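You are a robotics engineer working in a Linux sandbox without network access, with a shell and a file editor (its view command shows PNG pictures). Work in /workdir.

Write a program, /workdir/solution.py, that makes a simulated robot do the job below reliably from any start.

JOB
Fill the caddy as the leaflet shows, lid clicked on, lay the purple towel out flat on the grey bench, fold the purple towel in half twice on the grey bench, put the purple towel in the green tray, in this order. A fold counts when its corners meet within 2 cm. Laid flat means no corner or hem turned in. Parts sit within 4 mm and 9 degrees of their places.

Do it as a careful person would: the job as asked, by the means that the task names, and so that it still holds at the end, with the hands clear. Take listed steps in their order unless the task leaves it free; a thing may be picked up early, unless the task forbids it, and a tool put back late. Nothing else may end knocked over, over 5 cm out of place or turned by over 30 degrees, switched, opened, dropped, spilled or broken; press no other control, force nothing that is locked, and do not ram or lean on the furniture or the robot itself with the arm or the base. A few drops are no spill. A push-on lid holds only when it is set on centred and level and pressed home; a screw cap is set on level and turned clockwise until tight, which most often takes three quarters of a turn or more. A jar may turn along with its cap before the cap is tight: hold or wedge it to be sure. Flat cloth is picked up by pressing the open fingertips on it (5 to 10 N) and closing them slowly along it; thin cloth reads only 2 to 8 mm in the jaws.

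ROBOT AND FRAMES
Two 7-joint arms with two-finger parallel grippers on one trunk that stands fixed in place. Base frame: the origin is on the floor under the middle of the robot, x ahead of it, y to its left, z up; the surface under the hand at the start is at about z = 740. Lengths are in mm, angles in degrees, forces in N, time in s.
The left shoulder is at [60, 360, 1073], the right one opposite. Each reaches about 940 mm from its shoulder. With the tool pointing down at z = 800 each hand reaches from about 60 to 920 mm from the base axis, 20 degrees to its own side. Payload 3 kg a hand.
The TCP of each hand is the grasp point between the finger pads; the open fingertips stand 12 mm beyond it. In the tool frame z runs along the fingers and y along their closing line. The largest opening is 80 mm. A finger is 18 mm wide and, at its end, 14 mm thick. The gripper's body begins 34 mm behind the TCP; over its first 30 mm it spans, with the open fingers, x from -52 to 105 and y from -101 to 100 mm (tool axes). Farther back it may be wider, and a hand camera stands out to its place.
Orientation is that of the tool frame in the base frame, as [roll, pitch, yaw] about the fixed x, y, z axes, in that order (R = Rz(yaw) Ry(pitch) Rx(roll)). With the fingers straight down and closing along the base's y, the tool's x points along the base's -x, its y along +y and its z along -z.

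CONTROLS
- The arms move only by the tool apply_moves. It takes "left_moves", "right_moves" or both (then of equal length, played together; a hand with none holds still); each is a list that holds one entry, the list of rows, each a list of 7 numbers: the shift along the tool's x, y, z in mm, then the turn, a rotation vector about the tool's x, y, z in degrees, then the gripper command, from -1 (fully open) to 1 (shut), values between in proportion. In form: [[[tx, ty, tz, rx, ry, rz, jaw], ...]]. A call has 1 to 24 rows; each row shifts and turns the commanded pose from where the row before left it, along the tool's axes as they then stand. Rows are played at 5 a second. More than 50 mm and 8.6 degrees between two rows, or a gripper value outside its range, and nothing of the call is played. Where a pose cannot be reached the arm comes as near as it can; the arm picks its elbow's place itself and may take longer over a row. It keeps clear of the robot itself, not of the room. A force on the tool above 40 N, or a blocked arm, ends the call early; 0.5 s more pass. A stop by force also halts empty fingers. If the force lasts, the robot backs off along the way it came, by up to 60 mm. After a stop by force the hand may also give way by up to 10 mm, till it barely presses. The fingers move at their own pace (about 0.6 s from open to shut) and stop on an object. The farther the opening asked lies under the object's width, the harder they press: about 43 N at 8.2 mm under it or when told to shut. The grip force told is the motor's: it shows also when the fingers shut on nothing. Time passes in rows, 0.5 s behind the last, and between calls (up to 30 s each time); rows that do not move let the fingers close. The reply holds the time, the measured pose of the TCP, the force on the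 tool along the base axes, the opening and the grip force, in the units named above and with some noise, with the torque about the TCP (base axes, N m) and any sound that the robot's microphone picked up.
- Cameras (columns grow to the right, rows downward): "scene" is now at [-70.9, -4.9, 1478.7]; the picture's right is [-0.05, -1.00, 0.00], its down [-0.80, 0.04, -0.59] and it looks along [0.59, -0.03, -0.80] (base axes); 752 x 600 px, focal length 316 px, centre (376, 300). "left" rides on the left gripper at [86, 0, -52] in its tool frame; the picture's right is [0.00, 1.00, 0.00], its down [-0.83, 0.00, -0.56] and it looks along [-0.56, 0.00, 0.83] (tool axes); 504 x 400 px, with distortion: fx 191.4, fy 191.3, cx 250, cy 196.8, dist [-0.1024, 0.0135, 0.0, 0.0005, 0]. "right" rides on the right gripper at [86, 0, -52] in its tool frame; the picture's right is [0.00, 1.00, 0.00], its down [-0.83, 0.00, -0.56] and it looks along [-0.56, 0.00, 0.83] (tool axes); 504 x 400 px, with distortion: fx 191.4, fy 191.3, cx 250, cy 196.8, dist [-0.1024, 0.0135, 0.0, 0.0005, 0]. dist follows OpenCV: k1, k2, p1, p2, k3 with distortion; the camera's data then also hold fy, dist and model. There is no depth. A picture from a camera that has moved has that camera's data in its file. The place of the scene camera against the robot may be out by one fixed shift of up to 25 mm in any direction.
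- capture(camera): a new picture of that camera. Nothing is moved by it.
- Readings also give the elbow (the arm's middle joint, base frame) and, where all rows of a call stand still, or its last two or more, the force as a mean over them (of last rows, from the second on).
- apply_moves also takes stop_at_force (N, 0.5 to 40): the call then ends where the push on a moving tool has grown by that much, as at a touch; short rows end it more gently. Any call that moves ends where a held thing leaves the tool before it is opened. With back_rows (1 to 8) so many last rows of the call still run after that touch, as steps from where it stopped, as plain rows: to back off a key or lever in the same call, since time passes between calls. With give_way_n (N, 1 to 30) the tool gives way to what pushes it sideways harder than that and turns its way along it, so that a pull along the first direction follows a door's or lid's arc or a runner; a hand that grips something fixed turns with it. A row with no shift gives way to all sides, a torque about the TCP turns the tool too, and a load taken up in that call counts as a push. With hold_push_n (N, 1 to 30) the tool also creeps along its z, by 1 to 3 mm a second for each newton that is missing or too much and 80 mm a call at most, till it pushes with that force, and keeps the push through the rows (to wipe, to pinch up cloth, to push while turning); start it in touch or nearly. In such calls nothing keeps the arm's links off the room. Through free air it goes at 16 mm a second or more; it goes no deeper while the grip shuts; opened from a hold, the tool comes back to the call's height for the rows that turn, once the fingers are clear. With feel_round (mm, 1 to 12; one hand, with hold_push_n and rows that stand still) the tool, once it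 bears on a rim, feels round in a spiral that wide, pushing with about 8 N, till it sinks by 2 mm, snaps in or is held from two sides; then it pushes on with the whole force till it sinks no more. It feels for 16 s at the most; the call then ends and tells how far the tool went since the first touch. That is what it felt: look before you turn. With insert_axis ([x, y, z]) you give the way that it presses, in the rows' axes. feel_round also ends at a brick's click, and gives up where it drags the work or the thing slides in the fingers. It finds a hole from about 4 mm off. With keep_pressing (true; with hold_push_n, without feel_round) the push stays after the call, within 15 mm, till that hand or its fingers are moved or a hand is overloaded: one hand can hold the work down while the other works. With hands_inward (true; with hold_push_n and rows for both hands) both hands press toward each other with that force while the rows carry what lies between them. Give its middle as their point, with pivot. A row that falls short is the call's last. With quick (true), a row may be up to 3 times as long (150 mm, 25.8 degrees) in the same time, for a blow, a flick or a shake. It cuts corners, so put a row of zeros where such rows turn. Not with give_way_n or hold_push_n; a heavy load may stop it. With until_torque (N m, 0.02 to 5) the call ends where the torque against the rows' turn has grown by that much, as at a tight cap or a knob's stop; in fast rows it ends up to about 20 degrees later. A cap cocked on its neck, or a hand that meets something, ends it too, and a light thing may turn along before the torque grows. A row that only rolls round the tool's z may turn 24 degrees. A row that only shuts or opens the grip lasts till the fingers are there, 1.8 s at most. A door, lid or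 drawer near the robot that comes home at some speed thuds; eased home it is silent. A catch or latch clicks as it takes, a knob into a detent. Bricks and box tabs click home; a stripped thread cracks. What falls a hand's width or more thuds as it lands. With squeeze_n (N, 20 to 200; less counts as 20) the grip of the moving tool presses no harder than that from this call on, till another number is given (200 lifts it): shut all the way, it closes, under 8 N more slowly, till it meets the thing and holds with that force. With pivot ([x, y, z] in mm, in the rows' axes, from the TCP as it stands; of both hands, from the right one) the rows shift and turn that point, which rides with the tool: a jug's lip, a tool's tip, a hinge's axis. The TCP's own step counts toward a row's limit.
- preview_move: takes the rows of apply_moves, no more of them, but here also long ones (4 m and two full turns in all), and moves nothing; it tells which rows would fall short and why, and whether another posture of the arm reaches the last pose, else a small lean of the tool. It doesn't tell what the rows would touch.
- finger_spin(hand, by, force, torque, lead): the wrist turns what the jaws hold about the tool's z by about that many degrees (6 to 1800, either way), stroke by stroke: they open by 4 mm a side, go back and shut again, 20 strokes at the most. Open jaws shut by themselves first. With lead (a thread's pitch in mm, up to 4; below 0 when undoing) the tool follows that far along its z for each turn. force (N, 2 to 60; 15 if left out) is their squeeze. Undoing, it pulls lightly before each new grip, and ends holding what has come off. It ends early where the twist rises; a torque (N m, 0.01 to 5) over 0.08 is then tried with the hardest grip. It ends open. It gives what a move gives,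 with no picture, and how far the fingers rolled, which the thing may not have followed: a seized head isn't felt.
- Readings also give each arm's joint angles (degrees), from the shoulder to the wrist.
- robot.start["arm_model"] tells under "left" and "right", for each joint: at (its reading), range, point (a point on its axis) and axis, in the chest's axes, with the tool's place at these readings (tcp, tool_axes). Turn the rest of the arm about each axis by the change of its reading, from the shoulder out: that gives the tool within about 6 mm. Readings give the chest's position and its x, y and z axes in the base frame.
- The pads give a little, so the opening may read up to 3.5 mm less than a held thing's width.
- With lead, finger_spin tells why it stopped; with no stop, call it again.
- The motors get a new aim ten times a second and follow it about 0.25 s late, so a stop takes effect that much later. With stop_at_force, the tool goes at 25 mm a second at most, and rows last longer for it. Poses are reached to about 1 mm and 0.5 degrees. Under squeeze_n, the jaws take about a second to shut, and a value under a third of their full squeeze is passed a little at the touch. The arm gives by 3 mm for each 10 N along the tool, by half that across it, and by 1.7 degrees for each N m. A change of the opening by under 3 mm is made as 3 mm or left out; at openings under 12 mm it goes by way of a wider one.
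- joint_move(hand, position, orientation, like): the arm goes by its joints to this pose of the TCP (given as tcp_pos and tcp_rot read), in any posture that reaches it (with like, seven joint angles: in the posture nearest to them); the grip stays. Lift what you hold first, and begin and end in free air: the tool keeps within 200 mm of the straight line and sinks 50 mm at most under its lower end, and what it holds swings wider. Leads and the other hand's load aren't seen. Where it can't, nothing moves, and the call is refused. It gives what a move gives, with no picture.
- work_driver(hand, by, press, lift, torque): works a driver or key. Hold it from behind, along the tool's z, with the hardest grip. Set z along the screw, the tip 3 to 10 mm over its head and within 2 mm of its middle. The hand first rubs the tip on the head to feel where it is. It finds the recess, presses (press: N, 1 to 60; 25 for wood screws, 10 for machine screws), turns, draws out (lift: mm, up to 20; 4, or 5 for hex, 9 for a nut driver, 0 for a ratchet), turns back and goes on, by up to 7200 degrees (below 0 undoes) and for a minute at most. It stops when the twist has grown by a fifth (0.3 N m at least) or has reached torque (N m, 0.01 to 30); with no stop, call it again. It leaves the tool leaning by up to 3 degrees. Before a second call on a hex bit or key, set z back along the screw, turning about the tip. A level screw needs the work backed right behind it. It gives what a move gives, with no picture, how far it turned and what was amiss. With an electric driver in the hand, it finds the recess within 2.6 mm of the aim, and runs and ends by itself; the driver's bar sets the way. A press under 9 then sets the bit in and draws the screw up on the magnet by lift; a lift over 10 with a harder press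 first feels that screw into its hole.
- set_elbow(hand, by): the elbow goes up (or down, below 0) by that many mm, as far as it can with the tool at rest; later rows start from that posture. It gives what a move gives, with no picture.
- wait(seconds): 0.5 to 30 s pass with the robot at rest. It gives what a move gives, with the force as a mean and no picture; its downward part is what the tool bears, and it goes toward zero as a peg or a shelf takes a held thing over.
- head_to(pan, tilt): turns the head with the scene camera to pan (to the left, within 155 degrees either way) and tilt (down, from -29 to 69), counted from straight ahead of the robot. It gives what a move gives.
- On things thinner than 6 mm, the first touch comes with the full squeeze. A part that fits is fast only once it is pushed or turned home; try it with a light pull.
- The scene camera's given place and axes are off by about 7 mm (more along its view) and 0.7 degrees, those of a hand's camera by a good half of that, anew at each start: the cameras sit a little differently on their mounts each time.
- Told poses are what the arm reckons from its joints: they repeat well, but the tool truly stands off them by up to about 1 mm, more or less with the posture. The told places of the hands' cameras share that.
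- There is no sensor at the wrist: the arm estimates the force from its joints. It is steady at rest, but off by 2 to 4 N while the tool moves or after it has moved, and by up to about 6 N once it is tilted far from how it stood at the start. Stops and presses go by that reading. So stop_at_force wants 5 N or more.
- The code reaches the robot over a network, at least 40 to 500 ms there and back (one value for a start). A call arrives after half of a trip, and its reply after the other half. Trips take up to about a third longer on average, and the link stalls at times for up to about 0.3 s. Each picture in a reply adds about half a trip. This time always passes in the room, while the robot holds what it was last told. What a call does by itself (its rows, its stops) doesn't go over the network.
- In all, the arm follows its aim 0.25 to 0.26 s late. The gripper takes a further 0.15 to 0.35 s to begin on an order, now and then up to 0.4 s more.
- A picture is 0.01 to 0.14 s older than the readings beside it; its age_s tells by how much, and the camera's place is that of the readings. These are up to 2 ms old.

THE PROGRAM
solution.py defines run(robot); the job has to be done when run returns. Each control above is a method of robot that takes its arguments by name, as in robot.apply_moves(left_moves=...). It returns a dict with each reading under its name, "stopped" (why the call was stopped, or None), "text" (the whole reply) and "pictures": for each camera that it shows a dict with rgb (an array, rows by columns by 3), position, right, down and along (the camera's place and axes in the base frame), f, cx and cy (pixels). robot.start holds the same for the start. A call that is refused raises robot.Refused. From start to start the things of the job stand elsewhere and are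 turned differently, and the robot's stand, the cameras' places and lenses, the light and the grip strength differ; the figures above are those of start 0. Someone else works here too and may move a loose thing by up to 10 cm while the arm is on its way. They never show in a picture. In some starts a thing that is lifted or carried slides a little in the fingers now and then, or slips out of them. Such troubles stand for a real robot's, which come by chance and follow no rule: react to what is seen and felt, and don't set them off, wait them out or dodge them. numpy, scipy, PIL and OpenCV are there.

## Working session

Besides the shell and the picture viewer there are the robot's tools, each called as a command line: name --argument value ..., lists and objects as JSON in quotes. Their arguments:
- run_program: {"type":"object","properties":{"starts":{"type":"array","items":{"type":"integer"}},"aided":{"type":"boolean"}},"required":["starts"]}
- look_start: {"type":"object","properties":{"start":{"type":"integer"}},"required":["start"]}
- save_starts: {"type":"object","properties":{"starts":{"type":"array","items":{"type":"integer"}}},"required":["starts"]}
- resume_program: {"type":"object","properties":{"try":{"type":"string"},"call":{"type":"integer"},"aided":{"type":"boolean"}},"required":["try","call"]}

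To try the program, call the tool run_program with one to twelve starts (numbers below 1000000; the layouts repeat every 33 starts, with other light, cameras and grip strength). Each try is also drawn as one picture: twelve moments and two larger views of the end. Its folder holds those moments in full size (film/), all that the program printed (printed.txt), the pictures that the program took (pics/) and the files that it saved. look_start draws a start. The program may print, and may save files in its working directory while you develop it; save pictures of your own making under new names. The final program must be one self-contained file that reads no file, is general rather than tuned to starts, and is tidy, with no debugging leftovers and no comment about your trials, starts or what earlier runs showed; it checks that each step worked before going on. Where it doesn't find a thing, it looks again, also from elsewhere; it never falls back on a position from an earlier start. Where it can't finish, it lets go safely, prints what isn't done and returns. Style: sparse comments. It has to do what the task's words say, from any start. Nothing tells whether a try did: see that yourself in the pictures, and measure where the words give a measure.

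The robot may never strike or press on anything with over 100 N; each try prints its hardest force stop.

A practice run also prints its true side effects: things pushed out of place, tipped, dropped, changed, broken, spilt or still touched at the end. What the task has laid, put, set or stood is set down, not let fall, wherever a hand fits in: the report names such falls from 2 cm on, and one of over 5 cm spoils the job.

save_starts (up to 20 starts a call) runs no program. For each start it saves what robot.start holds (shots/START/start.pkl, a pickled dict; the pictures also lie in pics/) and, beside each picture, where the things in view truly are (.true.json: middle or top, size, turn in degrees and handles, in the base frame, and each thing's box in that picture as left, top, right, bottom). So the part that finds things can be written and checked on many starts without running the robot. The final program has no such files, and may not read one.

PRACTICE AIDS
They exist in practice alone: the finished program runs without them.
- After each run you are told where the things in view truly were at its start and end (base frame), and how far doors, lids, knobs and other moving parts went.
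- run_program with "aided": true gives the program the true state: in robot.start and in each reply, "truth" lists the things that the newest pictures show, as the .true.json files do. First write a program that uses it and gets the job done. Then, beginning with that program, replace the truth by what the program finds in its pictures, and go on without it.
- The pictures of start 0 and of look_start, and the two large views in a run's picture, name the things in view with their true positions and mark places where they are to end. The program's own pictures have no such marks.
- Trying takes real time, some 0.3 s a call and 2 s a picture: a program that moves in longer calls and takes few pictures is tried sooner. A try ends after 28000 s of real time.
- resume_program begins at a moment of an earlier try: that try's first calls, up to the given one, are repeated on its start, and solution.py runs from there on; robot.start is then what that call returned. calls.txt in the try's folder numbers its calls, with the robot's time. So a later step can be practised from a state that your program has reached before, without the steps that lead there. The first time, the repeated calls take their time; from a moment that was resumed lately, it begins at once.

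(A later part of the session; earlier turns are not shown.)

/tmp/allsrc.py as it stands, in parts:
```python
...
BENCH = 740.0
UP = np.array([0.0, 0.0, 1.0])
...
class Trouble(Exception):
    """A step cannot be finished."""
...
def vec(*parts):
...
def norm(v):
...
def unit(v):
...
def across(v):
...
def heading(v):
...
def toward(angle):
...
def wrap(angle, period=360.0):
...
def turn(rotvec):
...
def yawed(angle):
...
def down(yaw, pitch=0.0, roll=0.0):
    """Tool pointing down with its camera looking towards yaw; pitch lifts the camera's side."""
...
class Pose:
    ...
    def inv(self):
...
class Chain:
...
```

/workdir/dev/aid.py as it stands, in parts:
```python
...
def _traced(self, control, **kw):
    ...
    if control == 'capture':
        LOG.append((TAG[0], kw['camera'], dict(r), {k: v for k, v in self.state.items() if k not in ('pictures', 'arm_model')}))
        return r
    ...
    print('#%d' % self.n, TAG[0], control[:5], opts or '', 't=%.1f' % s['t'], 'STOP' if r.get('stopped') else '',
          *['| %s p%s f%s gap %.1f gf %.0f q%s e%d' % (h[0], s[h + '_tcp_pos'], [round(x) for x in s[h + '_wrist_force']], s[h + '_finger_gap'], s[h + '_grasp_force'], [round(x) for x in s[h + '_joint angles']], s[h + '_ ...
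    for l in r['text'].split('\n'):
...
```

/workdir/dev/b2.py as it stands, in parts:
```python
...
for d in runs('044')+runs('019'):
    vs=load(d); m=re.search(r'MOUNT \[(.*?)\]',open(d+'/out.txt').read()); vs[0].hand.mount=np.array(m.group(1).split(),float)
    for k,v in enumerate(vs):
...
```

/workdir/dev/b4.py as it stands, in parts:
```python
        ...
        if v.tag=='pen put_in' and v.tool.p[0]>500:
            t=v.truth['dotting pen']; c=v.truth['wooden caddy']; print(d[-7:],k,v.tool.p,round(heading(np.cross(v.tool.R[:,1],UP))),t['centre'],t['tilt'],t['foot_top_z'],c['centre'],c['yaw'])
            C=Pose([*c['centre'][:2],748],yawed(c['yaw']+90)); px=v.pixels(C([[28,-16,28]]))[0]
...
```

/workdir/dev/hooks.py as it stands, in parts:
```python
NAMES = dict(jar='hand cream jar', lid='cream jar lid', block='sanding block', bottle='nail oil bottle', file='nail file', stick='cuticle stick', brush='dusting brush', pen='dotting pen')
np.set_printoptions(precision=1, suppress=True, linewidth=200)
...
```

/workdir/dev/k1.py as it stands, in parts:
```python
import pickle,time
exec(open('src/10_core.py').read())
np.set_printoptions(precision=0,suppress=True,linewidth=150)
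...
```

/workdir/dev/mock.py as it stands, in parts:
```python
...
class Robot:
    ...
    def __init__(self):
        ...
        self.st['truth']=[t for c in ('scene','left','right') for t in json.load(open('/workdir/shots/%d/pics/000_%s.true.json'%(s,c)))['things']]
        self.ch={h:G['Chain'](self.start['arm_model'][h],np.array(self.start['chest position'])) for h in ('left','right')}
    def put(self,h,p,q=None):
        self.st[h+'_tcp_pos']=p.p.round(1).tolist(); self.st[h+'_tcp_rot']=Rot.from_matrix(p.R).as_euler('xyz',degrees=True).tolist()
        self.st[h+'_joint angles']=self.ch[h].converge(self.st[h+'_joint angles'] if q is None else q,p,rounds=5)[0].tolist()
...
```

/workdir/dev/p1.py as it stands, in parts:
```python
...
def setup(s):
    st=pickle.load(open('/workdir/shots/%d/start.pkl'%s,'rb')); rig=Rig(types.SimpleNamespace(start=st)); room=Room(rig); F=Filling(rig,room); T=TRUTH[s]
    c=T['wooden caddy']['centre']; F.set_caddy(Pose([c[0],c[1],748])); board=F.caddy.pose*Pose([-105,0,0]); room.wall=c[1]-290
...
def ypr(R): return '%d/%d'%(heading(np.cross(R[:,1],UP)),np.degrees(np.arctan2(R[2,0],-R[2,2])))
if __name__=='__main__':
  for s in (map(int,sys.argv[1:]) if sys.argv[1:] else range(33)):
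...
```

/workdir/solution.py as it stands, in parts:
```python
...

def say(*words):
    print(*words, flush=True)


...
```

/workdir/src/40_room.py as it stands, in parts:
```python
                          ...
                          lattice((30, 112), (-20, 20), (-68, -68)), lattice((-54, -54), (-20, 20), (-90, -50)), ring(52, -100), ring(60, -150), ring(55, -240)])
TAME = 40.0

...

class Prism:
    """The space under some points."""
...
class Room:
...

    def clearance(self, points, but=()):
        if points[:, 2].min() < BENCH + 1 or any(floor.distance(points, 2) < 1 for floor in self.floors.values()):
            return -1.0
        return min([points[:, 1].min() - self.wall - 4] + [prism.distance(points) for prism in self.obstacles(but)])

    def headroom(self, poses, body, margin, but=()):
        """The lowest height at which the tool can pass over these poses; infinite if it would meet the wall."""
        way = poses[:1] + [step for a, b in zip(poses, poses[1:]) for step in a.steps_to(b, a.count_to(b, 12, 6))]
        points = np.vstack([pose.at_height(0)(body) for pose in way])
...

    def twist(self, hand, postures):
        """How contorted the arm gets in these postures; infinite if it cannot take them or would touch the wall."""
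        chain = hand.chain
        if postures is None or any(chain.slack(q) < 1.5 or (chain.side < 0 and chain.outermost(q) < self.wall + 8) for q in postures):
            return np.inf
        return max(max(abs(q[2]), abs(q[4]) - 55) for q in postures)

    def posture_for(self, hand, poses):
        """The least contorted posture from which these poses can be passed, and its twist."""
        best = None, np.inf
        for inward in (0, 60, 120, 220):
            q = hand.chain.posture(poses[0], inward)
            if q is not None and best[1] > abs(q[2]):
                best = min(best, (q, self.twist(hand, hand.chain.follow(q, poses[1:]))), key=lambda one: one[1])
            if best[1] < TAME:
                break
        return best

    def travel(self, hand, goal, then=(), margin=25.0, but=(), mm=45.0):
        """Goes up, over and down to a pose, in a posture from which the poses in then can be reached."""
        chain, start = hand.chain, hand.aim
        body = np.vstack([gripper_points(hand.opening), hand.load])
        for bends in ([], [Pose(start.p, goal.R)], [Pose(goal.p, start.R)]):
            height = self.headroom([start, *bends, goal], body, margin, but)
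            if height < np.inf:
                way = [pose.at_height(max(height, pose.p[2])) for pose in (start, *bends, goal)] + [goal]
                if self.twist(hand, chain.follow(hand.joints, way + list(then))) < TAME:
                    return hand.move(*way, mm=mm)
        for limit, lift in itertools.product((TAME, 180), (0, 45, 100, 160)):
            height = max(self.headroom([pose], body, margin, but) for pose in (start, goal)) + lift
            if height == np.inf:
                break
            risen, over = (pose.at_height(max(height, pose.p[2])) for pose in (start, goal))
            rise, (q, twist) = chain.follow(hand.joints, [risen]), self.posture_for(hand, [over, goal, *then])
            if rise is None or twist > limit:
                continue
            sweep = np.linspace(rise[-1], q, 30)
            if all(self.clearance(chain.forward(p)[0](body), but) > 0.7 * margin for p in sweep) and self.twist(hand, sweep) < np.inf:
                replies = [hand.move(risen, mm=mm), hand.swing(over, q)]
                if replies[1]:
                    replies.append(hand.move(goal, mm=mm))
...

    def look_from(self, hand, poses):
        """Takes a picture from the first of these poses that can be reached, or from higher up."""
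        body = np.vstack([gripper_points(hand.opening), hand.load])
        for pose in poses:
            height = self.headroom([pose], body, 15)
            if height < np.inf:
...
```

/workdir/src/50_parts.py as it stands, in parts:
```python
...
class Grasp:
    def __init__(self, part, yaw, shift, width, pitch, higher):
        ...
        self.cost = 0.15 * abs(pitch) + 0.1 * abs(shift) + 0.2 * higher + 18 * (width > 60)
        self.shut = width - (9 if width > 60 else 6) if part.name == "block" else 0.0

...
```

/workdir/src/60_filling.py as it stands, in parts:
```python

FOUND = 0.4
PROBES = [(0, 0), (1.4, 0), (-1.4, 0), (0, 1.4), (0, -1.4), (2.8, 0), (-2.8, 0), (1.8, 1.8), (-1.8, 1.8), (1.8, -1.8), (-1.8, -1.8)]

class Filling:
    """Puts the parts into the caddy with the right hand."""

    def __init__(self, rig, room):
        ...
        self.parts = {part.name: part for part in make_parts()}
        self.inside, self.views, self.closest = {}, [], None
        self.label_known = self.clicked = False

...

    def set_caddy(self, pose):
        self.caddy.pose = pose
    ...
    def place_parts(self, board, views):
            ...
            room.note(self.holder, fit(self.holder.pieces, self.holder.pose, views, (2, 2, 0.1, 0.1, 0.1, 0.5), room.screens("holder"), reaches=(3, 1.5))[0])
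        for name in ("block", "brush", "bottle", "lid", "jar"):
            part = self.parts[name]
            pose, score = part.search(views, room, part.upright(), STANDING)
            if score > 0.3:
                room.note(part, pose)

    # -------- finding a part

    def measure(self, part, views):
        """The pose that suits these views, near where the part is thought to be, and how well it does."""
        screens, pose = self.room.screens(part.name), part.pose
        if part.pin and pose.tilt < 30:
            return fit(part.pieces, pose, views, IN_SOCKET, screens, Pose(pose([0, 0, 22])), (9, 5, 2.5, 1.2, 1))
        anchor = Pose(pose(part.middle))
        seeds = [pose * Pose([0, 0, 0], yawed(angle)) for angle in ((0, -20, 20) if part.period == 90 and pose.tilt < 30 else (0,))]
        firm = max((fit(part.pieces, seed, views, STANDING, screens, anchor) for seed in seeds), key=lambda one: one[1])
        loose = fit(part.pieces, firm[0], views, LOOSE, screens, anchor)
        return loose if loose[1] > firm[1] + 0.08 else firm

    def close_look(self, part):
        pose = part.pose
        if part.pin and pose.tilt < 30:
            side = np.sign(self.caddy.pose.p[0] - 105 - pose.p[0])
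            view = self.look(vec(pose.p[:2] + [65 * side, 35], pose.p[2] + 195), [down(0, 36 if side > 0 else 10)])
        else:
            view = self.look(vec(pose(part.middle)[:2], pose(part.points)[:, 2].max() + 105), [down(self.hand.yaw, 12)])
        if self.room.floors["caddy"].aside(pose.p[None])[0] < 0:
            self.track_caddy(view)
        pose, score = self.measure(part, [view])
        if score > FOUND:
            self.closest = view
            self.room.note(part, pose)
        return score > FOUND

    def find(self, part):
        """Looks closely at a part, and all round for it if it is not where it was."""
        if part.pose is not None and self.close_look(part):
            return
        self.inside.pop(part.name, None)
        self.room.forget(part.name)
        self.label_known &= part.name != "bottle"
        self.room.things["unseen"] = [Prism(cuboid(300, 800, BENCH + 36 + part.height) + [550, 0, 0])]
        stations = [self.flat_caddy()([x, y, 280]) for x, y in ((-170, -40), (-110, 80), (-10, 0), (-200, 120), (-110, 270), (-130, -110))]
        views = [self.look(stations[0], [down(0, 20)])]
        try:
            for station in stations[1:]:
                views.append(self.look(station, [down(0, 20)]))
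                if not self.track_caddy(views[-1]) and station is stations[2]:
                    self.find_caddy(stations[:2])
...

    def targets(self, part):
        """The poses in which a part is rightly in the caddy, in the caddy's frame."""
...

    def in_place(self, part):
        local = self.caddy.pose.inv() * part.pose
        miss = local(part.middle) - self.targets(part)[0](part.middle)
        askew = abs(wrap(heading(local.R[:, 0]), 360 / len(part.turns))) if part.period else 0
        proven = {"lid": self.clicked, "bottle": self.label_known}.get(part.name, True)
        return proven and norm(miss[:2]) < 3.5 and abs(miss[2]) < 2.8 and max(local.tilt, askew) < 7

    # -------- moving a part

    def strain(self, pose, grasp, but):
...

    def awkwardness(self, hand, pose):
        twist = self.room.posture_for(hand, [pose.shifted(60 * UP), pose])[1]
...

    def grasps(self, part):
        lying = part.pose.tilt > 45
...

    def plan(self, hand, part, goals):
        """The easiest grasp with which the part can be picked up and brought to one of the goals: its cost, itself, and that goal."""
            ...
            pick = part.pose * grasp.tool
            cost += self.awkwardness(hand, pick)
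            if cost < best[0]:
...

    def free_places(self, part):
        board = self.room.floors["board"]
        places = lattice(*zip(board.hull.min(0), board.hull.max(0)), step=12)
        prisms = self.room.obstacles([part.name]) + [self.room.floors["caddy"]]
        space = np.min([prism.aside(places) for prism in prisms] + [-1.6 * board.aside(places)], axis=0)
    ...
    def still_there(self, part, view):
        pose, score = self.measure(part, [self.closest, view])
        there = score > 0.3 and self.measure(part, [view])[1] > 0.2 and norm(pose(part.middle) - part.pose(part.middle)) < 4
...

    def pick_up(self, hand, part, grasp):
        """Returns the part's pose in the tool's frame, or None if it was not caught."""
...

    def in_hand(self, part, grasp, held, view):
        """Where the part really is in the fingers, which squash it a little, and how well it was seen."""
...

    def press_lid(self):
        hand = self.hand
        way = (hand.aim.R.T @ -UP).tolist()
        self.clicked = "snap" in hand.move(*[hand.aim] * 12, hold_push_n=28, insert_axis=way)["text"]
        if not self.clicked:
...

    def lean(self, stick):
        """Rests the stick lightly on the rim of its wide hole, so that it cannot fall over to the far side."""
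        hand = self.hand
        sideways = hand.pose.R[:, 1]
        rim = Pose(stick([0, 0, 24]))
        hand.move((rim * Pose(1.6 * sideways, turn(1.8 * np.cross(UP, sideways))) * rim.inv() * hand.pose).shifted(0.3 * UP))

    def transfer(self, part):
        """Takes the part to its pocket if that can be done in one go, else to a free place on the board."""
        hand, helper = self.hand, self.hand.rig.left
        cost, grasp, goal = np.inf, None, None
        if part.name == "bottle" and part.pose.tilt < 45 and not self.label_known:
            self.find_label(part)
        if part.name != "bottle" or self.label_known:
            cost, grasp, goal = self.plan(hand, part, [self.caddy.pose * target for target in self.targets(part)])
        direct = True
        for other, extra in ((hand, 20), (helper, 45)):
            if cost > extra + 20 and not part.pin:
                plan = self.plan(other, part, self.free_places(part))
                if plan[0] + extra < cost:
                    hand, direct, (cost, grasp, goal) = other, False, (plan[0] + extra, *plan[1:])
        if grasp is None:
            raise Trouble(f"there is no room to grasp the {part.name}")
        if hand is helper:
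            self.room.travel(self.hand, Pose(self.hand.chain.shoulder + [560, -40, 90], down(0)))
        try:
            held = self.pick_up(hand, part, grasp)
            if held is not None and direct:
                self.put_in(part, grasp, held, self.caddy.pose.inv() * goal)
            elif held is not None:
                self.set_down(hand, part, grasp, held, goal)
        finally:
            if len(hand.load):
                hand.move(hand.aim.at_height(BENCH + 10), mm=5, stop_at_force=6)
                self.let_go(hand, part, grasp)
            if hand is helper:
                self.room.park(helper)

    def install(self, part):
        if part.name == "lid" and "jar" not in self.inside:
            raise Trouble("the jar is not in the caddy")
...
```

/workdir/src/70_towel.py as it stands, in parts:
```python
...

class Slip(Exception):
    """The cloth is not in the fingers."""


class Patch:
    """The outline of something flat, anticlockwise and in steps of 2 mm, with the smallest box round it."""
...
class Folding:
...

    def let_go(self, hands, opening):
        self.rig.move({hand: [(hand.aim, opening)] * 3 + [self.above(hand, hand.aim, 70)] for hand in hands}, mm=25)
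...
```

```bash
cd /workdir; python3 - <<'E'
import re
p='src/40_room.py'; s=open(p).read()
a=s.index('    def twist(self'); b=s.index('    def look_from(')
s=s[:a]+'''    def twist(self, hand, postures):
        """How contorted and cramped the arm gets in these postures; infinite if it cannot take them or would touch the wall."""
        chain = hand.chain
        if postures is None:
            return np.inf
        slack, space = min(map(chain.slack, postures)), min(map(chain.outermost, postures)) - self.wall
        if slack < min(0, chain.slack(hand.joints) - 0.3) or space < min(0, chain.outermost(hand.joints) - self.wall - 2):
            return np.inf
        return max(max(abs(q[2]), abs(q[4]) - 55) for q in postures) + CRAMPED * (slack < 1.5 or space < 12)

    def posture_for(self, hand, poses):
        """The least contorted posture from which these poses can be passed, and its twist."""
        best = None, np.inf
        for inward in (0, 60, 120, 220):
            q = hand.chain.posture(poses[0], inward)
            if q is not None and best[1] > abs(q[2]):
                best = min(best, (q, self.twist(hand, hand.chain.follow(q, poses[1:]))), key=lambda one: one[1])
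            if best[1] < TAME:
                break
        return best

    def straight_way(self, hand, goal, then, limit, margin, but):
        start = hand.aim
        for bends in ([], [Pose(start.p, goal.R)], [Pose(goal.p, start.R)]):
            height = self.headroom([start, *bends, goal], hand, margin, but)
            if height < np.inf:
                way = [pose.at_height(max(height, pose.p[2])) for pose in (start, *bends, goal)] + [goal]
                if self.twist(hand, hand.chain.follow(hand.joints, way + then)) < limit:
                    return way
        return None

    def swings(self, hand, goal, then, limit, margin, but):
        """Ways by the joints: the pose to rise to, the pose over the goal, and the posture there."""
        chain = hand.chain
        height = max(self.headroom([hand.aim] * 2, hand, margin, but), self.headroom([goal], hand, margin, but))
        for lifts in ((0, 0), (45, 45), (100, 100), (160, 160), (160, 45), (45, 160)) if height < np.inf else ():
            risen, over = (pose.at_height(max(height + lift, pose.p[2])) for pose, lift in zip((hand.aim, goal), lifts))
            rise, (q, twist) = chain.follow(hand.joints, [risen]), self.posture_for(hand, [over, goal, *then])
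            if rise is not None and twist < limit:
                sweep = np.linspace(rise[-1], q, 30)
                if all(self.clearance(chain.forward(p)[0](body_of(hand)), but, False) > 0.7 * margin for p in sweep):
                    yield risen, over, q

    def travel(self, hand, goal, then=(), margin=25.0, but=(), mm=45.0, insist=True):
        """Goes up, over and down to a pose, in a posture from which the poses in then can be reached."""
        for limit in (TAME, CRAMPED, 2 * CRAMPED):
            way = self.straight_way(hand, goal, list(then), TAME if limit < 2 * CRAMPED else limit, margin, but)
            if way:
                return hand.move(*way, mm=mm)
            for risen, over, q in self.swings(hand, goal, then, limit, margin, but):
                if hand.move(risen, mm=mm)["stopped"]:
                    return None
                reply = hand.swing(over, q)
                if reply:
                    return reply if reply["stopped"] else hand.move(goal, mm=mm)
        if insist and self.posture_for(hand, [goal, *then])[0] is not None and self.withdraw(hand):
            return self.travel(hand, goal, then, margin, but, mm, False)
        raise Trouble(f"the {hand.name} hand cannot reach {goal.p.round()}")

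    def withdraw(self, hand):
        """Rises and takes an easy posture high over the bench."""
        rest = Pose(hand.chain.shoulder + [420, -90 * hand.chain.side, -20], down(0))
        for height in (BENCH + 230, BENCH + 300):
            hand.move(hand.aim.at_height(max(height, hand.aim.p[2])))
            hand.aim = hand.pose
            if hand.swing(rest, hand.chain.posture(rest, 0)):
                return True
        return False

    def park(self, hand):
        self.travel(hand, Pose([430, hand.chain.side * 340, 1040], down(0)))

'''+s[b:]
s=s.replace('''        body = np.vstack([gripper_points(hand.opening), hand.load])
        for pose in poses:
            height = self.headroom([pose], body, 15)''','''        for pose in poses:
            height = self.headroom([pose], hand, 15)''')
s=s.replace("TAME = 40.0","TAME, CRAMPED = 40.0, 200.0")
s=s.replace('''class Prism:''','''def body_of(hand):
    return np.vstack([gripper_points(hand.opening), hand.load])


class Prism:''')
s=s.replace('''    def headroom(self, poses, body, margin, but=()):''','''    def headroom(self, poses, hand, margin, but=()):''')
s=s.replace('''        way = poses[:1] + [step''','''        body = body_of(hand)
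        way = poses[:1] + [step''')
s=s.replace('''    def clearance(self, points, but=()):''','''    def clearance(self, points, but=(), wall=True):''')
s=s.replace("min([points[:, 1].min() - self.wall - 4] + [","min([points[:, 1].min() - self.wall - 4 if wall else 30] + [")
open(p,'w').write(s)

p='src/50_parts.py'; s=open(p).read()
s=s.replace('self.shut = width - (9 if width > 60 else 6) if part.name == "block" else 0.0','self.shut = 0.76 * width if part.name == "block" else 0.0')
open(p,'w').write(s)
E
grep -n "headroom\|clearance" src/*.py | grep -v 40_room; python3 - <<'E'
import sys; sys.path.insert(0,'/workdir/dev')
from off import *
print([(s,[k for k in ('sanding block','nail oil bottle','dusting brush','cream jar lid','hand cream jar') if k not in TRUTH[s] or 'yaw' not in TRUTH[s][k]]) for s in range(33) if any(k not in TRUTH[s] or 'yaw' not in TRUTH[s][k] for k in ('sanding block','nail oil bottle','dusting brush','cream jar lid','hand cream jar'))])
for s in range(15,33):
    T=TRUTH[s]; c=T['wooden caddy']['centre']
    print(s,'cad',c[:2],' '.join('%s(%d,%d%s)'%(n.split()[-1],T[n]['centre'][0]-c[0],T[n]['centre'][1]-c[1],' z%d y%d'%(T[n]['foot_top_z'][0]-740,T[n]['yaw']) if 'block' in n else ' T' if T[n]['tilt']>8 else '') for n in ('hand cream jar','cream jar lid','sanding block','nail oil bottle','dusting brush') if n in T))
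E
sed -n 1,36p dev/shapes.py | grep -n -A4 "def tpose"
```

```text
src/60_filling.py:191:        clear = self.room.clearance(pose(gripper_points(grasp.opening)), but)
[(15, ['sanding block'])]
15 cad [558.0, -303.0] jar(-105,80) lid(-170,40) bottle(-101,-37) brush(-193,-17)
16 cad [558.0, -253.0] jar(-105,80) lid(-170,40) block(-254,76 z8 y-81) bottle(-94,28) brush(-164,-25)
17 cad [558.0, -253.0] jar(-105,80) lid(-181,54) block(-261,72 z8 y110) bottle(-205,-47) brush(-151,-38)
18 cad [558.0, -253.0] jar(-105,80) lid(-170,40) block(-269,98 z8 y116) bottle(-206,-54) brush(-134,-42)
19 cad [558.0, -353.0] jar(-100,42) lid(-169,69) block(-295,79 z0 y101) bottle(-181,-28) brush(-98,-83)
20 cad [558.0, -253.0] jar(-169,99) lid(-94,64) block(-257,80 z8 y-134) bottle(-149,34) brush(-163,-33)
21 cad [558.0, -253.0] jar(-95,41) lid(-170,40) block(-261,132 z0 y65) bottle(-94,-16) brush(-189,-25)
22 cad [558.0, -353.0] jar(-86,97) lid(-170,40) block(-294,-67 z0 y88) bottle(-170,-12) brush(-114,-34)
23 cad [558.0, -253.0] jar(-105,97) lid(-170,40) block(-249,159 z0 y-173) bottle(-206,-30) brush(-110,-100)
24 cad [558.0, -253.0] jar(-105,80) lid(-223,88) block(-230,-226 z0 y10) bottle(-129,-6) brush(-152,-61)
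25 cad [558.0, -253.0] jar(-105,80) lid(-170,40) block(-261,179 z0 y99) bottle(-129,-10) brush(-82,-1)
26 cad [558.0, -253.0] jar(-105,80) lid(-170,40) block(-280,103 z0 y-46) bottle(-121,-20) brush(-155,-78)
27 cad [558.0, -353.0] jar(-140,94) lid(-170,40) block(-235,68 z8 y-90) bottle(-105,5) brush(-191,-48)
28 cad [558.0, -253.0] jar(-105,80) lid(-170,40) block(-248,21 z8 y-170) bottle(-197,-31) brush(-174,-81)
29 cad [558.0, -303.0] jar(-91,91) lid(-170,40) block(-259,53 z8 y-40) bottle(-80,-52) brush(-138,-44)
30 cad [558.0, -353.0] jar(-105,80) lid(-170,40) block(-256,103 z8 y22) bottle(-83,7) brush(-156,-37)
31 cad [558.0, -253.0] jar(-103,37) lid(-170,40) block(-299,-115 z0 y76) bottle(-87,-23) brush(-199,-94)
32 cad [558.0, -403.0] jar(-105,61) lid(-170,40) block(-259,37 z8 y-42) bottle(-170,-53) brush(-91,-85)
14:def tpose(v,n):
15-    t=v.truth.get(NAMES[n])
16-    return t and Pose(np.array(t['centre'])-UP*H[n]/2 if n=='block' else [*t['centre'][:2],t['foot_top_z'][0]],yawed(t['yaw']+90))
17-def calibrate(V):
18-    C=[v for v in V if v.tag=='cal']; c=C[0].truth['wooden caddy']['centre']
```

```bash
cd /workdir/dev; cat > ov.py <<'E'
from off import *
import re
NAMES = dict(jar='hand cream jar', lid='cream jar lid', block='sanding block', bottle='nail oil bottle', file='nail file', stick='cuticle stick', brush='dusting brush', pen='dotting pen')
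P={p.name:p for p in make_parts()}
def loadm(d):
    vs=load(d); m=re.search(r'MOUNT \[(.*?)\]',open(d+'/out.txt').read())
    if m:
        for v in vs:
            if v.cam=='right': v.hand.mount=np.array(m.group(1).split(),float); break
    return vs
def tpose(v,n):
    t=v.truth.get(NAMES[n])
    return t and 'yaw' in t and Pose(np.array(t['centre'])-P[n].middle if n in('block','stick','file','pen') else [*t['centre'][:2],t['foot_top_z'][0]],yawed(t['yaw']+90))
def crop(v,part,poses,size=240,text='',r=None):
    c=poses[0](part.middle); px=v.pixels(c[None])[0]; h=int(191*(r or max(38,part.height*.65))/norm(c-v.camera().p)); k=size/(2*h)
    im=cv2.resize(cv2.getRectSubPix(bgr(v),(2*h,2*h),tuple(px)),(size,size),interpolation=cv2.INTER_CUBIC); im=np.clip(im*min(1.8,235/np.percentile(im,99)),0,255).astype(np.uint8)
    for pose,col in zip(poses,((0,255,0),(0,0,255),(255,0,0))):
        for piece in part.pieces:
            pts=v.contour(piece,pose,[(p,pose) for p in part.pieces if p.solid])[0]
            for q in (v.pixels(pts)-px+h)*k-.5: cv2.circle(im,tuple(int(x*8) for x in q),6,col,-1,cv2.LINE_AA,3)
    cv2.putText(im,text,(3,12),0,.42,(0,255,255),1); return im
E
cat > b5.py <<'E'
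from ov import *
ims=[]
for d in runs('044'):
    vs=loadm(d)
    for n,idx in (('jar',0),('bottle',-1)):
        v=[v for v in vs if v.tag==n+' close_look'][idx]; p=P[n]; T=tpose(v,n)
        f=fit(p.pieces,T,[v],STANDING,(),Pose(T(p.middle))); l=fit(p.pieces,f[0],[v],LOOSE,(),Pose(T(p.middle)))
        ims.append(crop(v,p,[f[0]],text='%s %.2f %.2f %s'%(d[-2:],f[1],l[1],(l[0].p-T.p).round())))
tile(ims[::2]+ims[1::2],6)
E
python3 b5.py; grep -h "CLOSE stick" ../runs/044*/out.txt
```

```text
>> CLOSE stick True 0.84 err [-0.8  0.6  0.1] tilt 3.2/3 true miss [-269.  -91.   -2.]
>> CLOSE stick True 0.63 err [1.2 0.6 0.2] tilt 2.8/3 true miss [-2.  2.  0.]
>> CLOSE stick True 0.91 err [-2.  -1.3  0. ] tilt 3.3/3 true miss [-269.  -89.   -2.]
>> CLOSE stick True 0.62 err [-0.9 -0.6  0.5] tilt 2.5/3 true miss [-1.  2.  0.]
>> CLOSE stick True 0.88 err [-1.6 -0.2  0. ] tilt 3.3/3 true miss [-269.  -90.   -2.]
>> CLOSE stick True 0.62 err [-0.4 -0.1  0. ] tilt 3.0/3 true miss [-1.  2.  0.]
>> CLOSE stick True 0.84 err [-0.7 -0.  -0.1] tilt 3.4/3 true miss [-269.  -89.   -2.]
>> CLOSE stick True 0.54 err [0.8 1.6 0.3] tilt 2.8/3 true miss [-2. -2.  0.]
>> CLOSE stick True 0.88 err [ 0.2 -0.   0.1] tilt 3.6/3 true miss [-270.  -89.   -2.]
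>> CLOSE stick True 0.62 err [1.2 0.7 0.4] tilt 3.6/3 true miss [0. 3. 0.]
>> CLOSE stick True 0.87 err [-0.7 -0.4  0. ] tilt 3.4/3 true miss [-270.  -89.   -2.]
>> CLOSE stick True 0.46 err [1.8 0.2 0.3] tilt 2.7/3 true miss [0. 3. 0.]
```

View /workdir/pics/a.png

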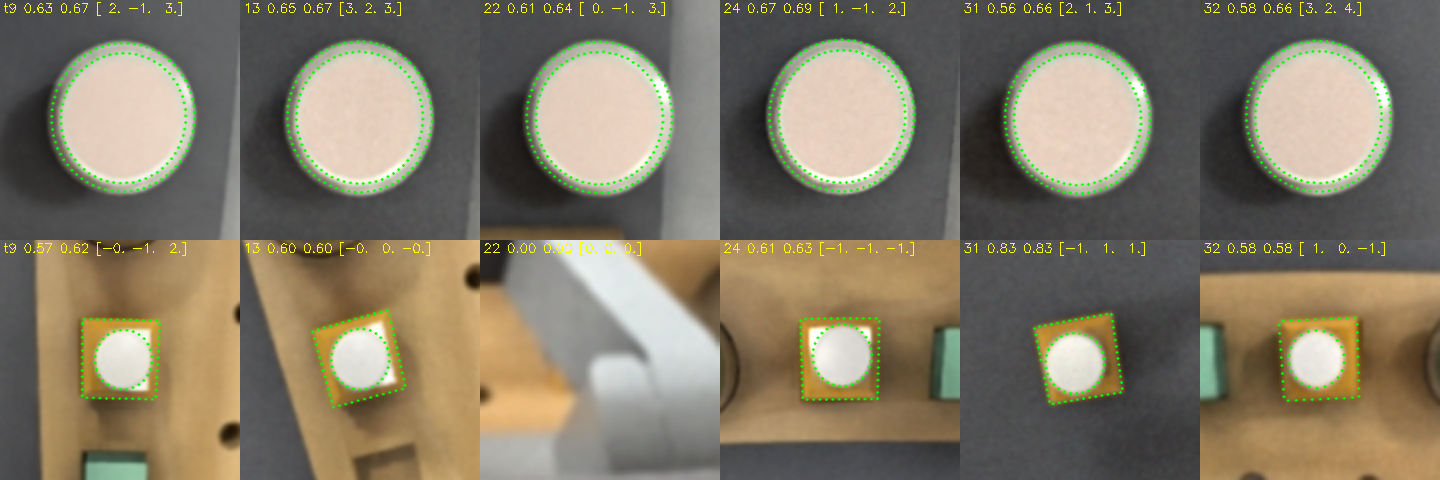

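```bash
cd /workdir; cp src/60_filling.py dev/60_filling_v1.txt; python3 - <<'E'
p='src/60_filling.py'; s=open(p).read()
def sub(a,b,new):
    global s
    i=s.index(a); j=s.index(b,i) if b else len(s); s=s[:i]+new+s[j:]
sub('FOUND = 0.4','\n\nclass Filling','FOUND = 0.38\n')
s=s.replace('''        self.inside, self.views, self.closest = {}, [], None
''','''        self.inside, self.views, self.closest, self.lost_at = {}, [], [], {}
''')
# survey
s=s.replace('''        for name in ("block", "brush", "bottle", "lid", "jar"):
            part = self.parts[name]
            pose, score = part.search(views, room, part.upright(), STANDING)
            if score > 0.3:
                room.note(part, pose)
''','''        self.review(views, 1.0)

    def review(self, views, doubt=0.35):
        """Seeks out the loose parts that these views do not show where they were."""
        room = self.room
        for part in (self.parts[name] for name in ("block", "brush", "bottle", "lid", "jar") if name not in self.inside):
            old = fit(part.pieces, part.pose, views, STANDING, room.screens(part.name))[1] if part.name in room.seen else 0
            if old < doubt:
                pose, score = part.search(views, room, part.upright(), STANDING)
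                if score > (0.3 if doubt == 1 else max(0.45, old + 0.25)):
                    self.label_known &= part.name != "bottle"
                    room.note(part, pose)

    def overlook(self):
        view = self.look(self.flat_caddy()([-190, 10, 260]), [down(0, 20)])
        if not self.track_caddy(view):
            self.refind_caddy()
        self.review([view])
''')
s=s.replace('''    def set_caddy(self, pose):''','''    def refind_caddy(self):
        self.find_caddy([self.flat_caddy()([-130, y, 280]) for y in (0, 100)])
        self.track_caddy(self.room.look_from(self.hand, [self.flat_caddy() * Pose([0, 0, 150], down(0, 20))]))

    def set_caddy(self, pose):''')
sub('    def measure(self','    def targets(self','''    def measure(self, part, views):
        """The pose that suits these views, near where the part is thought to be, and how well it does."""
        screens, pose = self.room.screens(part.name), part.pose
        if part.pin and pose.tilt < 30:
            return fit(part.pieces, pose, views, IN_SOCKET, screens, Pose(pose([0, 0, 22])), (9, 5, 2.5, 1.2, 1))
        anchor = Pose(pose(part.middle))
        seeds = [pose * Pose([0, 0, 0], yawed(angle)) for angle in ((0, -20, 20) if part.period == 90 and pose.tilt < 30 else (0,))]
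        if pose.tilt > 60 and part.pin:
            seeds.append(pose * Pose([0, 0, part.height], turn([180, 0, 0])))
        firm = max((fit(part.pieces, seed, views, STANDING, screens, anchor) for seed in seeds), key=lambda one: one[1])
        loose = fit(part.pieces, firm[0], views, LOOSE, screens, anchor, (9, 6, 3, 1.5, 1))
        return loose if loose[1] > firm[1] + (0.14 if len(views) == 1 else 0.06) else firm

    def close_look(self, part):
        """Measures a part from above, and from the side too where that is needed."""
        pose, views = part.pose, []
        in_caddy, top = self.room.floors["caddy"].aside(pose.p[None])[0] < 0, pose(part.points)[:, 2].max()
        if part.pin and pose.tilt < 30:
            stations = [(vec(pose.p[:2] + [-65 if in_caddy else 65, y], pose.p[2] + 195), down(0, 10 if in_caddy else 36)) for y in (35, -35)]
        else:
            middle = pose(part.middle)[:2]
            stations = [(vec(middle, top + 105), down(self.hand.yaw, 12)), (vec(middle + [-70 if middle[0] > 400 else 60, 25], top + 100), down(0, 15))]
        for point, R in stations:
            views.append(self.look(point, [R]))
            if in_caddy:
                self.track_caddy(views[-1])
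            pose, score = self.measure(part, views)
            if score < 0.15 or score > 0.5 and not in_caddy and pose.tilt < (8 if part.pin else 1):
                break
        if score > FOUND:
            self.closest = views
            self.room.note(part, pose)
        return score > FOUND

    def candidates(self, part, views):
        """Poses in which a part may have come to rest, the likeliest first."""
        room, found = self.room, []
        seats = [self.caddy.pose * Pose(part.seat)] * (part.name != "lid" or "jar" in self.inside)
        for seat in seats + ([self.holder.pose * Pose([0, part.socket, 2])] if part.pin else []):
            part.pose = seat
            found.append(self.measure(part, views))
        if not part.pin:
            found.append(part.search(views, room, part.upright(), STANDING))
        found = [(pose, score + 0.08) for pose, score in found]
        if part.name not in ("block", "lid"):
            found.append(part.search(views, room, part.toppled(), LOOSE))
        return [pose for pose, score in sorted(found, key=lambda one: -one[1]) if score > 0.33]

    def find(self, part):
        """Looks closely at a part, and all round for it if it is not where it was."""
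        room = self.room
        if part.name in room.seen and self.close_look(part):
            return
        self.inside.pop(part.name, None)
        room.forget(part.name)
        self.label_known &= part.name != "bottle"
        stations = [self.flat_caddy()([x, y, 270]) for x, y in ((-170, -40), (-110, 80), (-10, 0), (-200, 120), (-110, 270), (-130, -110))]
        if part.name in self.lost_at:
            stations = [vec(self.lost_at.pop(part.name) + step, BENCH + 230) for step in ([-50, 45], [20, -15])[:1]] + stations
        room.things["unseen"] = [Prism(cuboid(300, 800, BENCH + 36 + part.height) + [550, 0, 0])]
        try:
            before = self.look(stations[0], [down(0, 20)])
            for station in stations[1:]:
                views = [before, self.look(station, [down(0, 20)])]
                before = views[1]
                for pose in self.candidates(part, views):
                    room.note(part, pose)
                    if self.close_look(part):
                        return
                    room.forget(part.name)
        finally:
            room.forget("unseen")
        raise Trouble(f"the {part.name} is not to be seen")

    def find_label(self, bottle):
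        """Turns the bottle's frame so that the face with the label is the one at -x."""
        label, glass = (np.c_[np.full(21, -12.5), lattice((-7.5, 7.5), heights, step=2.5)] for heights in ((22.5, 27.5), (12, 17)))
        screens, plain = self.room.screens(), set()
        views = [view for view in self.views[-12:] if norm(view.camera().p - bottle.pose.p) < 220]
        for corner in (45, 225, 135, 315, 0, 180, None):
            for view in views:
                pose, score = fit(bottle.pieces, bottle.pose, [view], (1, 1, 0.1, 0.1, 0.1, 1), self.room.screens("bottle"), reaches=(2,))
                for angle in range(0, 360, 90):
                    points = (pose * Pose([0, 0, 0], yawed(angle)))(np.vstack([label, glass]))
                    pixels = view.pixels(points)
                    upper, lower = np.median(view.sample(view.sat, pixels.reshape(2, -1, 2)), axis=1)
                    if score > 0.33 and lower > 0.5 and area(pixels[hull_order(pixels[:21])]) > 25 and view.shows(points, screens).all():
                        plain |= {angle} if upper > 0.85 * lower else set(range(0, 360, 90)) - {angle} if upper < 0.6 * lower else set()
            if len(plain) == 3:
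                self.room.note(bottle, bottle.pose * Pose([0, 0, 0], yawed(540 - sum(plain))))
                self.label_known = True
                return
            if corner is not None:
                plain = plain if len(plain) < 4 else set()
                away = heading(bottle.pose.R[:, 0]) + corner
                views = [self.look(bottle.pose([0, 0, 140]) + vec(105 * toward(away), 0), [down(away + 180, pitch) for pitch in (-10, 10)])]
        raise Trouble("the bottle's label is not to be seen")

''')
s=s.replace('''            stations = [vec(self.lost_at.pop(part.name) + step, BENCH + 230) for step in ([-50, 45], [20, -15])[:1]] + stations
''','''            place = self.lost_at.pop(part.name)
            stations = [vec(place + step, BENCH + 230) for step in ([-45, 45], [25, -15])] + stations
''')
sub('    def in_place(self','    # -------- moving a part','''    def in_place(self, part):
        local = self.caddy.pose.inv() * part.pose
        point = [0, 0, part.depth] if part.pin else part.middle
        miss = local(point) - self.targets(part)[0](point)
        askew = abs(wrap(heading(local.R[:, 0]), 360 / len(part.turns))) if part.period else 0
        proven = {"lid": self.clicked, "bottle": self.label_known, "stick": local.tilt < 4.5}.get(part.name, True)
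        return proven and norm(miss[:2]) < 3.5 and abs(miss[2]) < 3 and max(local.tilt, askew) < 7

''')
sub('    def awkwardness(self','    def grasps(self','''    def awkwardness(self, pose):
        twist = self.room.posture_for(self.hand, [pose.shifted(60 * UP), pose])[1]
        return 0 if twist < TAME else 6 + twist / 20

''')
s=s.replace('def plan(self, hand, part, goals)','def plan(self, part, goals)').replace('self.awkwardness(hand, ','self.awkwardness(')
s=s.replace('self.measure(part, [self.closest, view])','self.measure(part, [*self.closest, view])')
sub('    def pick_up(self','    def in_hand(','''    def pick_up(self, part, grasp):
        """Returns the part's pose in the tool's frame, or None if it was not caught."""
        hand, room = self.hand, self.room
        pick = part.pose * grasp.tool
        rise = (part.pose(part.points)[:, 2].max() + 12 - pick(gripper_points(0))[:, 2].min()) * UP
        hand.jaws(grasp.opening)
        room.travel(hand, pick.shifted(rise), [pick], 12, [part.name])
        if not self.still_there(part, hand.look()):
            return None
        pick = part.pose * grasp.tool
        hand.settle(pick.shifted(rise))
        if hand.move(pick, stop_at_force=8)["stopped"] and hand.pose.p[2] > pick.p[2] + 3:
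            hand.move(pick.shifted(rise))
            return None
        hand.settle(pick)
        held = grasp.tool.inv().shifted(hand.pose.inv()(pick.p) * [1, 0, 1])
        hand.jaws(grasp.shut, grasp.shut)
        if not grasp.holds(hand):
            self.let_go(part, grasp)
            return None
        self.inside.pop(part.name, None)
        room.forget(part.name)
        hand.load = held(part.points)
        hand.move(pick.shifted((45 if part.pin else 22) * UP), mm=16)
        return held

''')
sub('    def let_go(self','    def press_lid(','''    def let_go(self, part, grasp):
        hand = self.hand
        hand.load = np.empty((0, 3))
        hand.move((hand.pose.shifted(0.3 * UP), hand.opening), *[(hand.pose.shifted(0.3 * UP), grasp.opening)] * 3)
        hand.move(hand.aim.shifted((part.height - part.grip + 20) * UP), mm=20)

    def carry(self, part, grasp, put, height):
        """Brings the held part that high over where it is to go."""
        for _ in range(3):
            if grasp.holds(self.hand):
                reply = self.room.travel(self.hand, put.shifted(height * UP), [put], 12, ["jar"] * (part.name == "lid"), 30)
                if reply and not reply["stopped"]:
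                    break
        if not grasp.holds(self.hand):
            raise Slip

    def lower_in(self, put, depth, tries=22):
        """Lowers the held part into a hole. Where it meets the rim, it tries next where the hole most likely is."""
        hand = self.hand
        sideways = unit(put.R[:2, 1])
        steps = lattice((-8, 8), (-4, 4), step=0.4)
        places, odds = steps @ [across(sideways), sideways], (1 + ((steps / [2.2, 1.2]) ** 2).sum(1)) ** -2
        for _ in range(tries):
            trial = put.shifted(vec(places[odds.argmax()], 0))
            hand.move(trial.shifted((depth + 5) * UP))
            hand.settle(trial.shifted((depth + 5) * UP), 0.5)
            hand.move(trial.shifted(-UP), mm=3, stop_at_force=6)
            miss = hand.pose.p - put.p
            if miss[2] < 4:
                return True
            odds *= 1 - 0.97 * np.exp(-(np.linalg.norm(places - miss[:2], axis=1) / 1.1) ** 3)
            odds[np.linalg.norm(places - (trial.p - put.p)[:2], axis=1) < 0.5] *= 0.3
            hand.move(hand.aim.shifted(4 * UP))
        return False

    def set_down(self, part, grasp, held, goal):
        put = goal * held.inv()
        self.carry(part, grasp, put, 28 if part.pin else 12)
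        if part.pin:
            self.lower_in(put, 20)
        else:
            self.hand.move(put.shifted(-4 * UP), mm=4, stop_at_force=6)
        self.room.note(part, goal)
        self.let_go(part, grasp)

    def put_in(self, part, grasp, held, target):
        hand, room = self.hand, self.room
        if part.pin:
            seen, score = self.in_hand(part, grasp, held, hand.look())
            held = seen if score > 0.3 else held
        for _ in range(3):
            self.carry(part, grasp, self.caddy.pose * target * held.inv(), 14 if part.name == "lid" else part.depth + (20 if part.pin else 6))
            view = hand.look()
            if self.track_caddy(view, [(piece, view.tool * held) for piece in part.pieces if piece.solid]):
                break
            self.refind_caddy()
        seen, score = self.in_hand(part, grasp, held, view)
        if score > 0.3 and part.name != "stick" and (part.pin or norm(seen.p - held.p) > 1.5):
            held = seen
        put = self.caddy.pose * target * held.inv()
        if part.name == "lid":
            self.lower_in(put, 9, 1)
            self.press_lid()
        elif not self.lower_in(put, part.depth):
            return self.set_down(part, grasp, held, min(self.free_places(part), key=lambda goal: self.strain(goal * held.inv(), grasp, [part.name])))
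        if not grasp.holds(hand):
            raise Slip
        if part.name == "stick":
            self.lean(hand.pose * held)
        self.inside[part.name] = Pose(target.p, target.R)
        room.note(part, self.caddy.pose * self.inside[part.name])
        self.let_go(part, grasp)

''')
s=s.replace('''    def free_places(self, part):
''','''    def free_places(self, part):
        if part.pin:
            return [self.holder.pose * Pose([0, part.socket, 2], yawed(angle)) for angle in part.turns]
''')
s=s.replace('''        way = (hand.aim.R.T @ -UP).tolist()
''','''        way = (hand.aim.R.T @ -UP).tolist()
''')
sub('    def lean(self','','''    def lean(self, stick):
        """Rests the stick lightly against the side of its wide hole, so that it cannot fall over to the far side."""
        hand = self.hand
        sideways = hand.pose.R[:, 1]
        rim = Pose(stick([0, 0, 24]))
        leant = rim * Pose(2.3 * sideways, turn(1.3 * np.cross(UP, sideways))) * rim.inv() * hand.pose
        hand.move(hand.pose.shifted(2.5 * UP), leant.shifted(2.5 * UP), leant, leant)

    def transfer(self, part, dearest):
        """Takes the part to its pocket if that can be done in one go, else to a place where it is easier to grasp."""
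        cost, grasp, goal = np.inf, None, None
        if part.name != "bottle" or self.label_known:
            cost, grasp, goal = self.plan(part, [self.caddy.pose * target for target in self.targets(part)])
        aside = self.plan(part, self.free_places(part)) if cost > 40 else (np.inf, None, None)
        direct = cost <= aside[0] + 20
        cost, grasp, goal = (cost, grasp, goal) if direct else aside
        if cost > dearest:
            raise Trouble(f"there is no room to grasp the {part.name}")
        try:
            held = self.pick_up(part, grasp)
            if held is not None and direct:
                self.put_in(part, grasp, held, self.caddy.pose.inv() * goal)
            elif held is not None:
                self.set_down(part, grasp, held, goal)
        except Slip:
            self.lost_at[part.name] = self.hand.pose.p[:2]
        finally:
            if len(self.hand.load):
                if grasp.holds(self.hand):
                    self.hand.move(self.hand.aim.at_height(BENCH + 10), mm=5, stop_at_force=6)
                self.let_go(part, grasp)

    def install(self, part, dearest):
        if part.name == "lid" and "jar" not in self.inside:
            raise Trouble("the jar is not in the caddy")
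        self.overlook()
        for tries_left in range(6, -1, -1):
            self.find(part)
            if part.name == "bottle" and part.pose.tilt < 30 and not self.label_known:
                self.find_label(part)
            if self.in_place(part):
                self.inside[part.name] = self.caddy.pose.inv() * part.pose
                return
            if tries_left:
                self.transfer(part, dearest)
        raise Trouble(f"the {part.name} does not sit in its place")

    def disturbed(self):
        """The parts that no longer show where they were put."""
        views = [self.look(self.caddy.pose([x, y, 215]), [down(0, 15)]) for x, y in ((-75, -35), (-75, 35))]
        self.track_caddy(views[-1])
        placed = [self.parts[name] for name in self.inside if name != "jar" or "lid" not in self.inside]
        return [part for part in placed if fit(part.pieces, part.pose, views, IN_SOCKET, self.room.screens(part.name), reaches=(2, 1))[1] < 0.3]

    def run(self):
        """A part that is hemmed in by others waits until they are out of the way."""
        self.survey()
        waiting, troubles = list(self.parts.values()), {}
        for dearest in (60, 150, 150):
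            for part in waiting[:]:
                try:
                    self.install(part, dearest)
                    waiting.remove(part)
                except Trouble as trouble:
                    troubles[part.name] = str(trouble)
            waiting += [part for part in self.disturbed() if part not in waiting]
            if not waiting:
                return
        raise Trouble(", ".join(troubles.get(part.name, f"the {part.name} may be out of place") for part in waiting))
''')
open(p,'w').write(s)
p='src/70_towel.py'; s=open(p).read()
s=s.replace('''class Slip(Exception):
    """The cloth is not in the fingers."""


''','')
open(p,'w').write(s)
p='src/10_core.py'; s=open(p).read()
s=s.replace('''def say(''','''class Slip(Exception):
    """What was to be held is not in the fingers."""


def say(''')
open(p,'w').write(s)
E
cat > dev/sim.py <<'E'
"""sim.py layouts: planner-only dry run with true poses"""
from shapes import *
import p1,time,sys
from p1 import ypr
class Robot:
    class Refused(Exception): pass
    def __init__(self,s):
        self.start=pickle.load(open('/workdir/shots/%d/start.pkl'%s,'rb')); self.st=dict(self.start); self.n=self.nj=0; self.rng=np.random.default_rng(s); self.width=0; self.bad=0
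        self.ch={h:Chain(self.start['arm_model'][h],np.array(self.start['chest position'])) for h in ('left','right')}
        self.P={h:pose_of(self.st,h) for h in self.ch}
    def put(self,h,p,q=None):
        self.P[h]=p; q,e=self.ch[h].converge(self.st[h+'_joint angles'] if q is None else q,p,rounds=4)
        self.bad+=e>3 or self.ch[h].slack(q)<-1
        self.st[h+'_tcp_pos']=p.p.tolist(); self.st[h+'_tcp_rot']=Rotation.from_matrix(p.R).as_euler('xyz',degrees=True).tolist(); self.st[h+'_joint angles']=q.tolist()
    def apply_moves(self,**k):
        for h in self.ch:
            for r in k.get(h+'_moves',[[]])[0]:
                self.put(h,self.P[h]*Pose(r[:3],turn(r[3:6])))
                o=40*(1-r[6]); self.st[h+'_finger_gap']=max(o,self.width-1); self.st[h+'_grasp_force']=20*(o<self.width-1)
            if h+'_moves' in k and norm(np.sum(k[h+'_moves'][0],0)[:3])>60:
                q=np.array(self.st[h+'_joint angles']); d=self.rng.normal(0,3); q2=self.ch[h].converge(q+[d,0,-d,0,0,0,0],self.P[h],rounds=4)[0]
                if self.ch[h].slack(q2)>0: self.st[h+'_joint angles']=q2.tolist()
        self.n+=1; return dict(self.st,stopped=None,text='snap')
    def joint_move(self,hand,position,orientation,like):
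        self.nj+=1; self.put(hand,Pose(position,Rotation.from_euler('xyz',orientation,degrees=True).as_matrix()),like); return dict(self.st,stopped=None,text='')
def go(s):
    F=p1.setup(s); R=Robot(s); F.hand.rig.robot=R; out=[]; t0=time.time()
    Hand.look=lambda self:types.SimpleNamespace(tool=self.pose)
    F.survey=lambda:0; F.review=lambda *a:0; F.track_caddy=lambda *a:True; F.measure=lambda p,v:(p.pose,.8); F.in_hand=lambda p,g,h,v:(h,0); F.disturbed=lambda:[]
    def lab(p): F.label_known=True
    F.find_label=lab; pk,pl,ins=F.pick_up,F.plan,F.install
    def pick(p,g):
        R.width=g.width; pick=p.pose*g.tool
        if F.c>22: out.append('%s c%d %s%s'%(p.name,F.c,ypr(pick.R),' w%d'%g.width if p.name=='block' else ''))
        return pk(p,g)
    def plan(p,goals):
        r=pl(p,goals); F.c=min(r[0],999) if goals[0].p[0]>510 else min(F.c,r[0]+20); return r
    def install(p,d):
        try: ins(p,d)
        except Trouble as e: out.append('[%s: %s]'%(p.name,str(e)[:44])); raise
    F.pick_up,F.plan,F.install=pick,plan,install; w=F.room.withdraw
    F.room.withdraw=lambda h:(out.append('WITHDRAW'),w(h))[1]
    try: F.room.park(F.hand.rig.left); F.run(); F.room.park(F.hand)
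    except Trouble as e: out.append('FAILED '+str(e))
    return '%d j%d%s %s %.0fs'%(s,R.nj,' BAD%d'%R.bad if R.bad else '',' | '.join(out),time.time()-t0)
if __name__=='__main__':
    from multiprocessing import Pool
    for l in Pool(4).imap(go,[int(a) for a in sys.argv[1:]] or [s for s in range(33) if s!=15]): print(l,flush=True)
E
nproc; cd dev; OMP_NUM_THREADS=1 OPENBLAS_NUM_THREADS=1 timeout 560 python3 sim.py
```

```text
2
0 j3  26s
1 j3 block c28 -22/0 w24 32s
2 j5 block c32 -17/0 w24 32s
3 j5  31s
4 j4 [block: the block does not sit in its place] | [block: the block does not sit in its place] | [block: the block does not sit in its place] | FAILED the block does not sit in its place 102s
5 j6 [block: there is no room to grasp the block] | block c78 -91/-29 w70 | block c28 -90/22 w24 | block c28 -90/22 w24 | block c28 -90/22 w24 | block c28 -90/22 w24 | block c28 -90/22 w24 | [block: the block does not sit in its place] | block c28 -90/22 w24 | block c28 -90/22 w24 | block c28 -90/22 w24 | block c28 -90/22 w24 | block c28 -90/22 w24 | block c28 -90/22 w24 | [block: the block does not sit in its place] | FAILED the block does not sit in its place 86s
6 j3  36s
7 j2  37s
8 j5  44s
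9 j4 [block: the block does not sit in its place] | [block: the block does not sit in its place] | [block: the block does not sit in its place] | FAILED the block does not sit in its place 104s
10 j3  31s
11 j6 [block: the block does not sit in its place] | [bottle: the bottle does not sit in its place] | block c34 90/22 w70 53s
12 j3  30s
13 j5 BAD1 block c45 101/12 w70 | WITHDRAW 34s
14 j4  33s
16 j4  27s
17 j2  29s
18 j4 [block: the block does not sit in its place] | [block: the block does not sit in its place] | [block: the block does not sit in its place] | FAILED the block does not sit in its place 90s
19 j4 block c22 100/42 w24 28s
20 j3  34s
21 j3  30s
22 j5 [block: there is no room to grasp the block] | block c41 -92/42 w24 | [block: the block does not sit in its place] | [block: the block does not sit in its place] | FAILED the block does not sit in its place 91s
23 j2 [block: the block does not sit in its place] | [block: the block does not sit in its place] | [block: the block does not sit in its place] | FAILED the block does not sit in its place 107s
24 j5 [block: there is no room to grasp the block] | block c65 100/52 w70 | [block: the block does not sit in its place] | [block: the block does not sit in its place] | FAILED the block does not sit in its place 83s
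25 j5  31s
26 j5  36s
27 j5  28s
28 j5 block c40 -80/-29 w70 29s
29 j7 block c23 50/22 w70 | block c22 -45/12 w24 | [block: the block does not sit in its place] | [block: the block does not sit in its place] | [block: the block does not sit in its place] | FAILED the block does not sit in its place 61s
30 j2  24s
31 j4 [block: there is no room to grasp the block] | [bottle: the bottle does not sit in its place] | block c32 166/-29 w70 | WITHDRAW 37s
32 j4 block c35 -42/32 w24 21s
```

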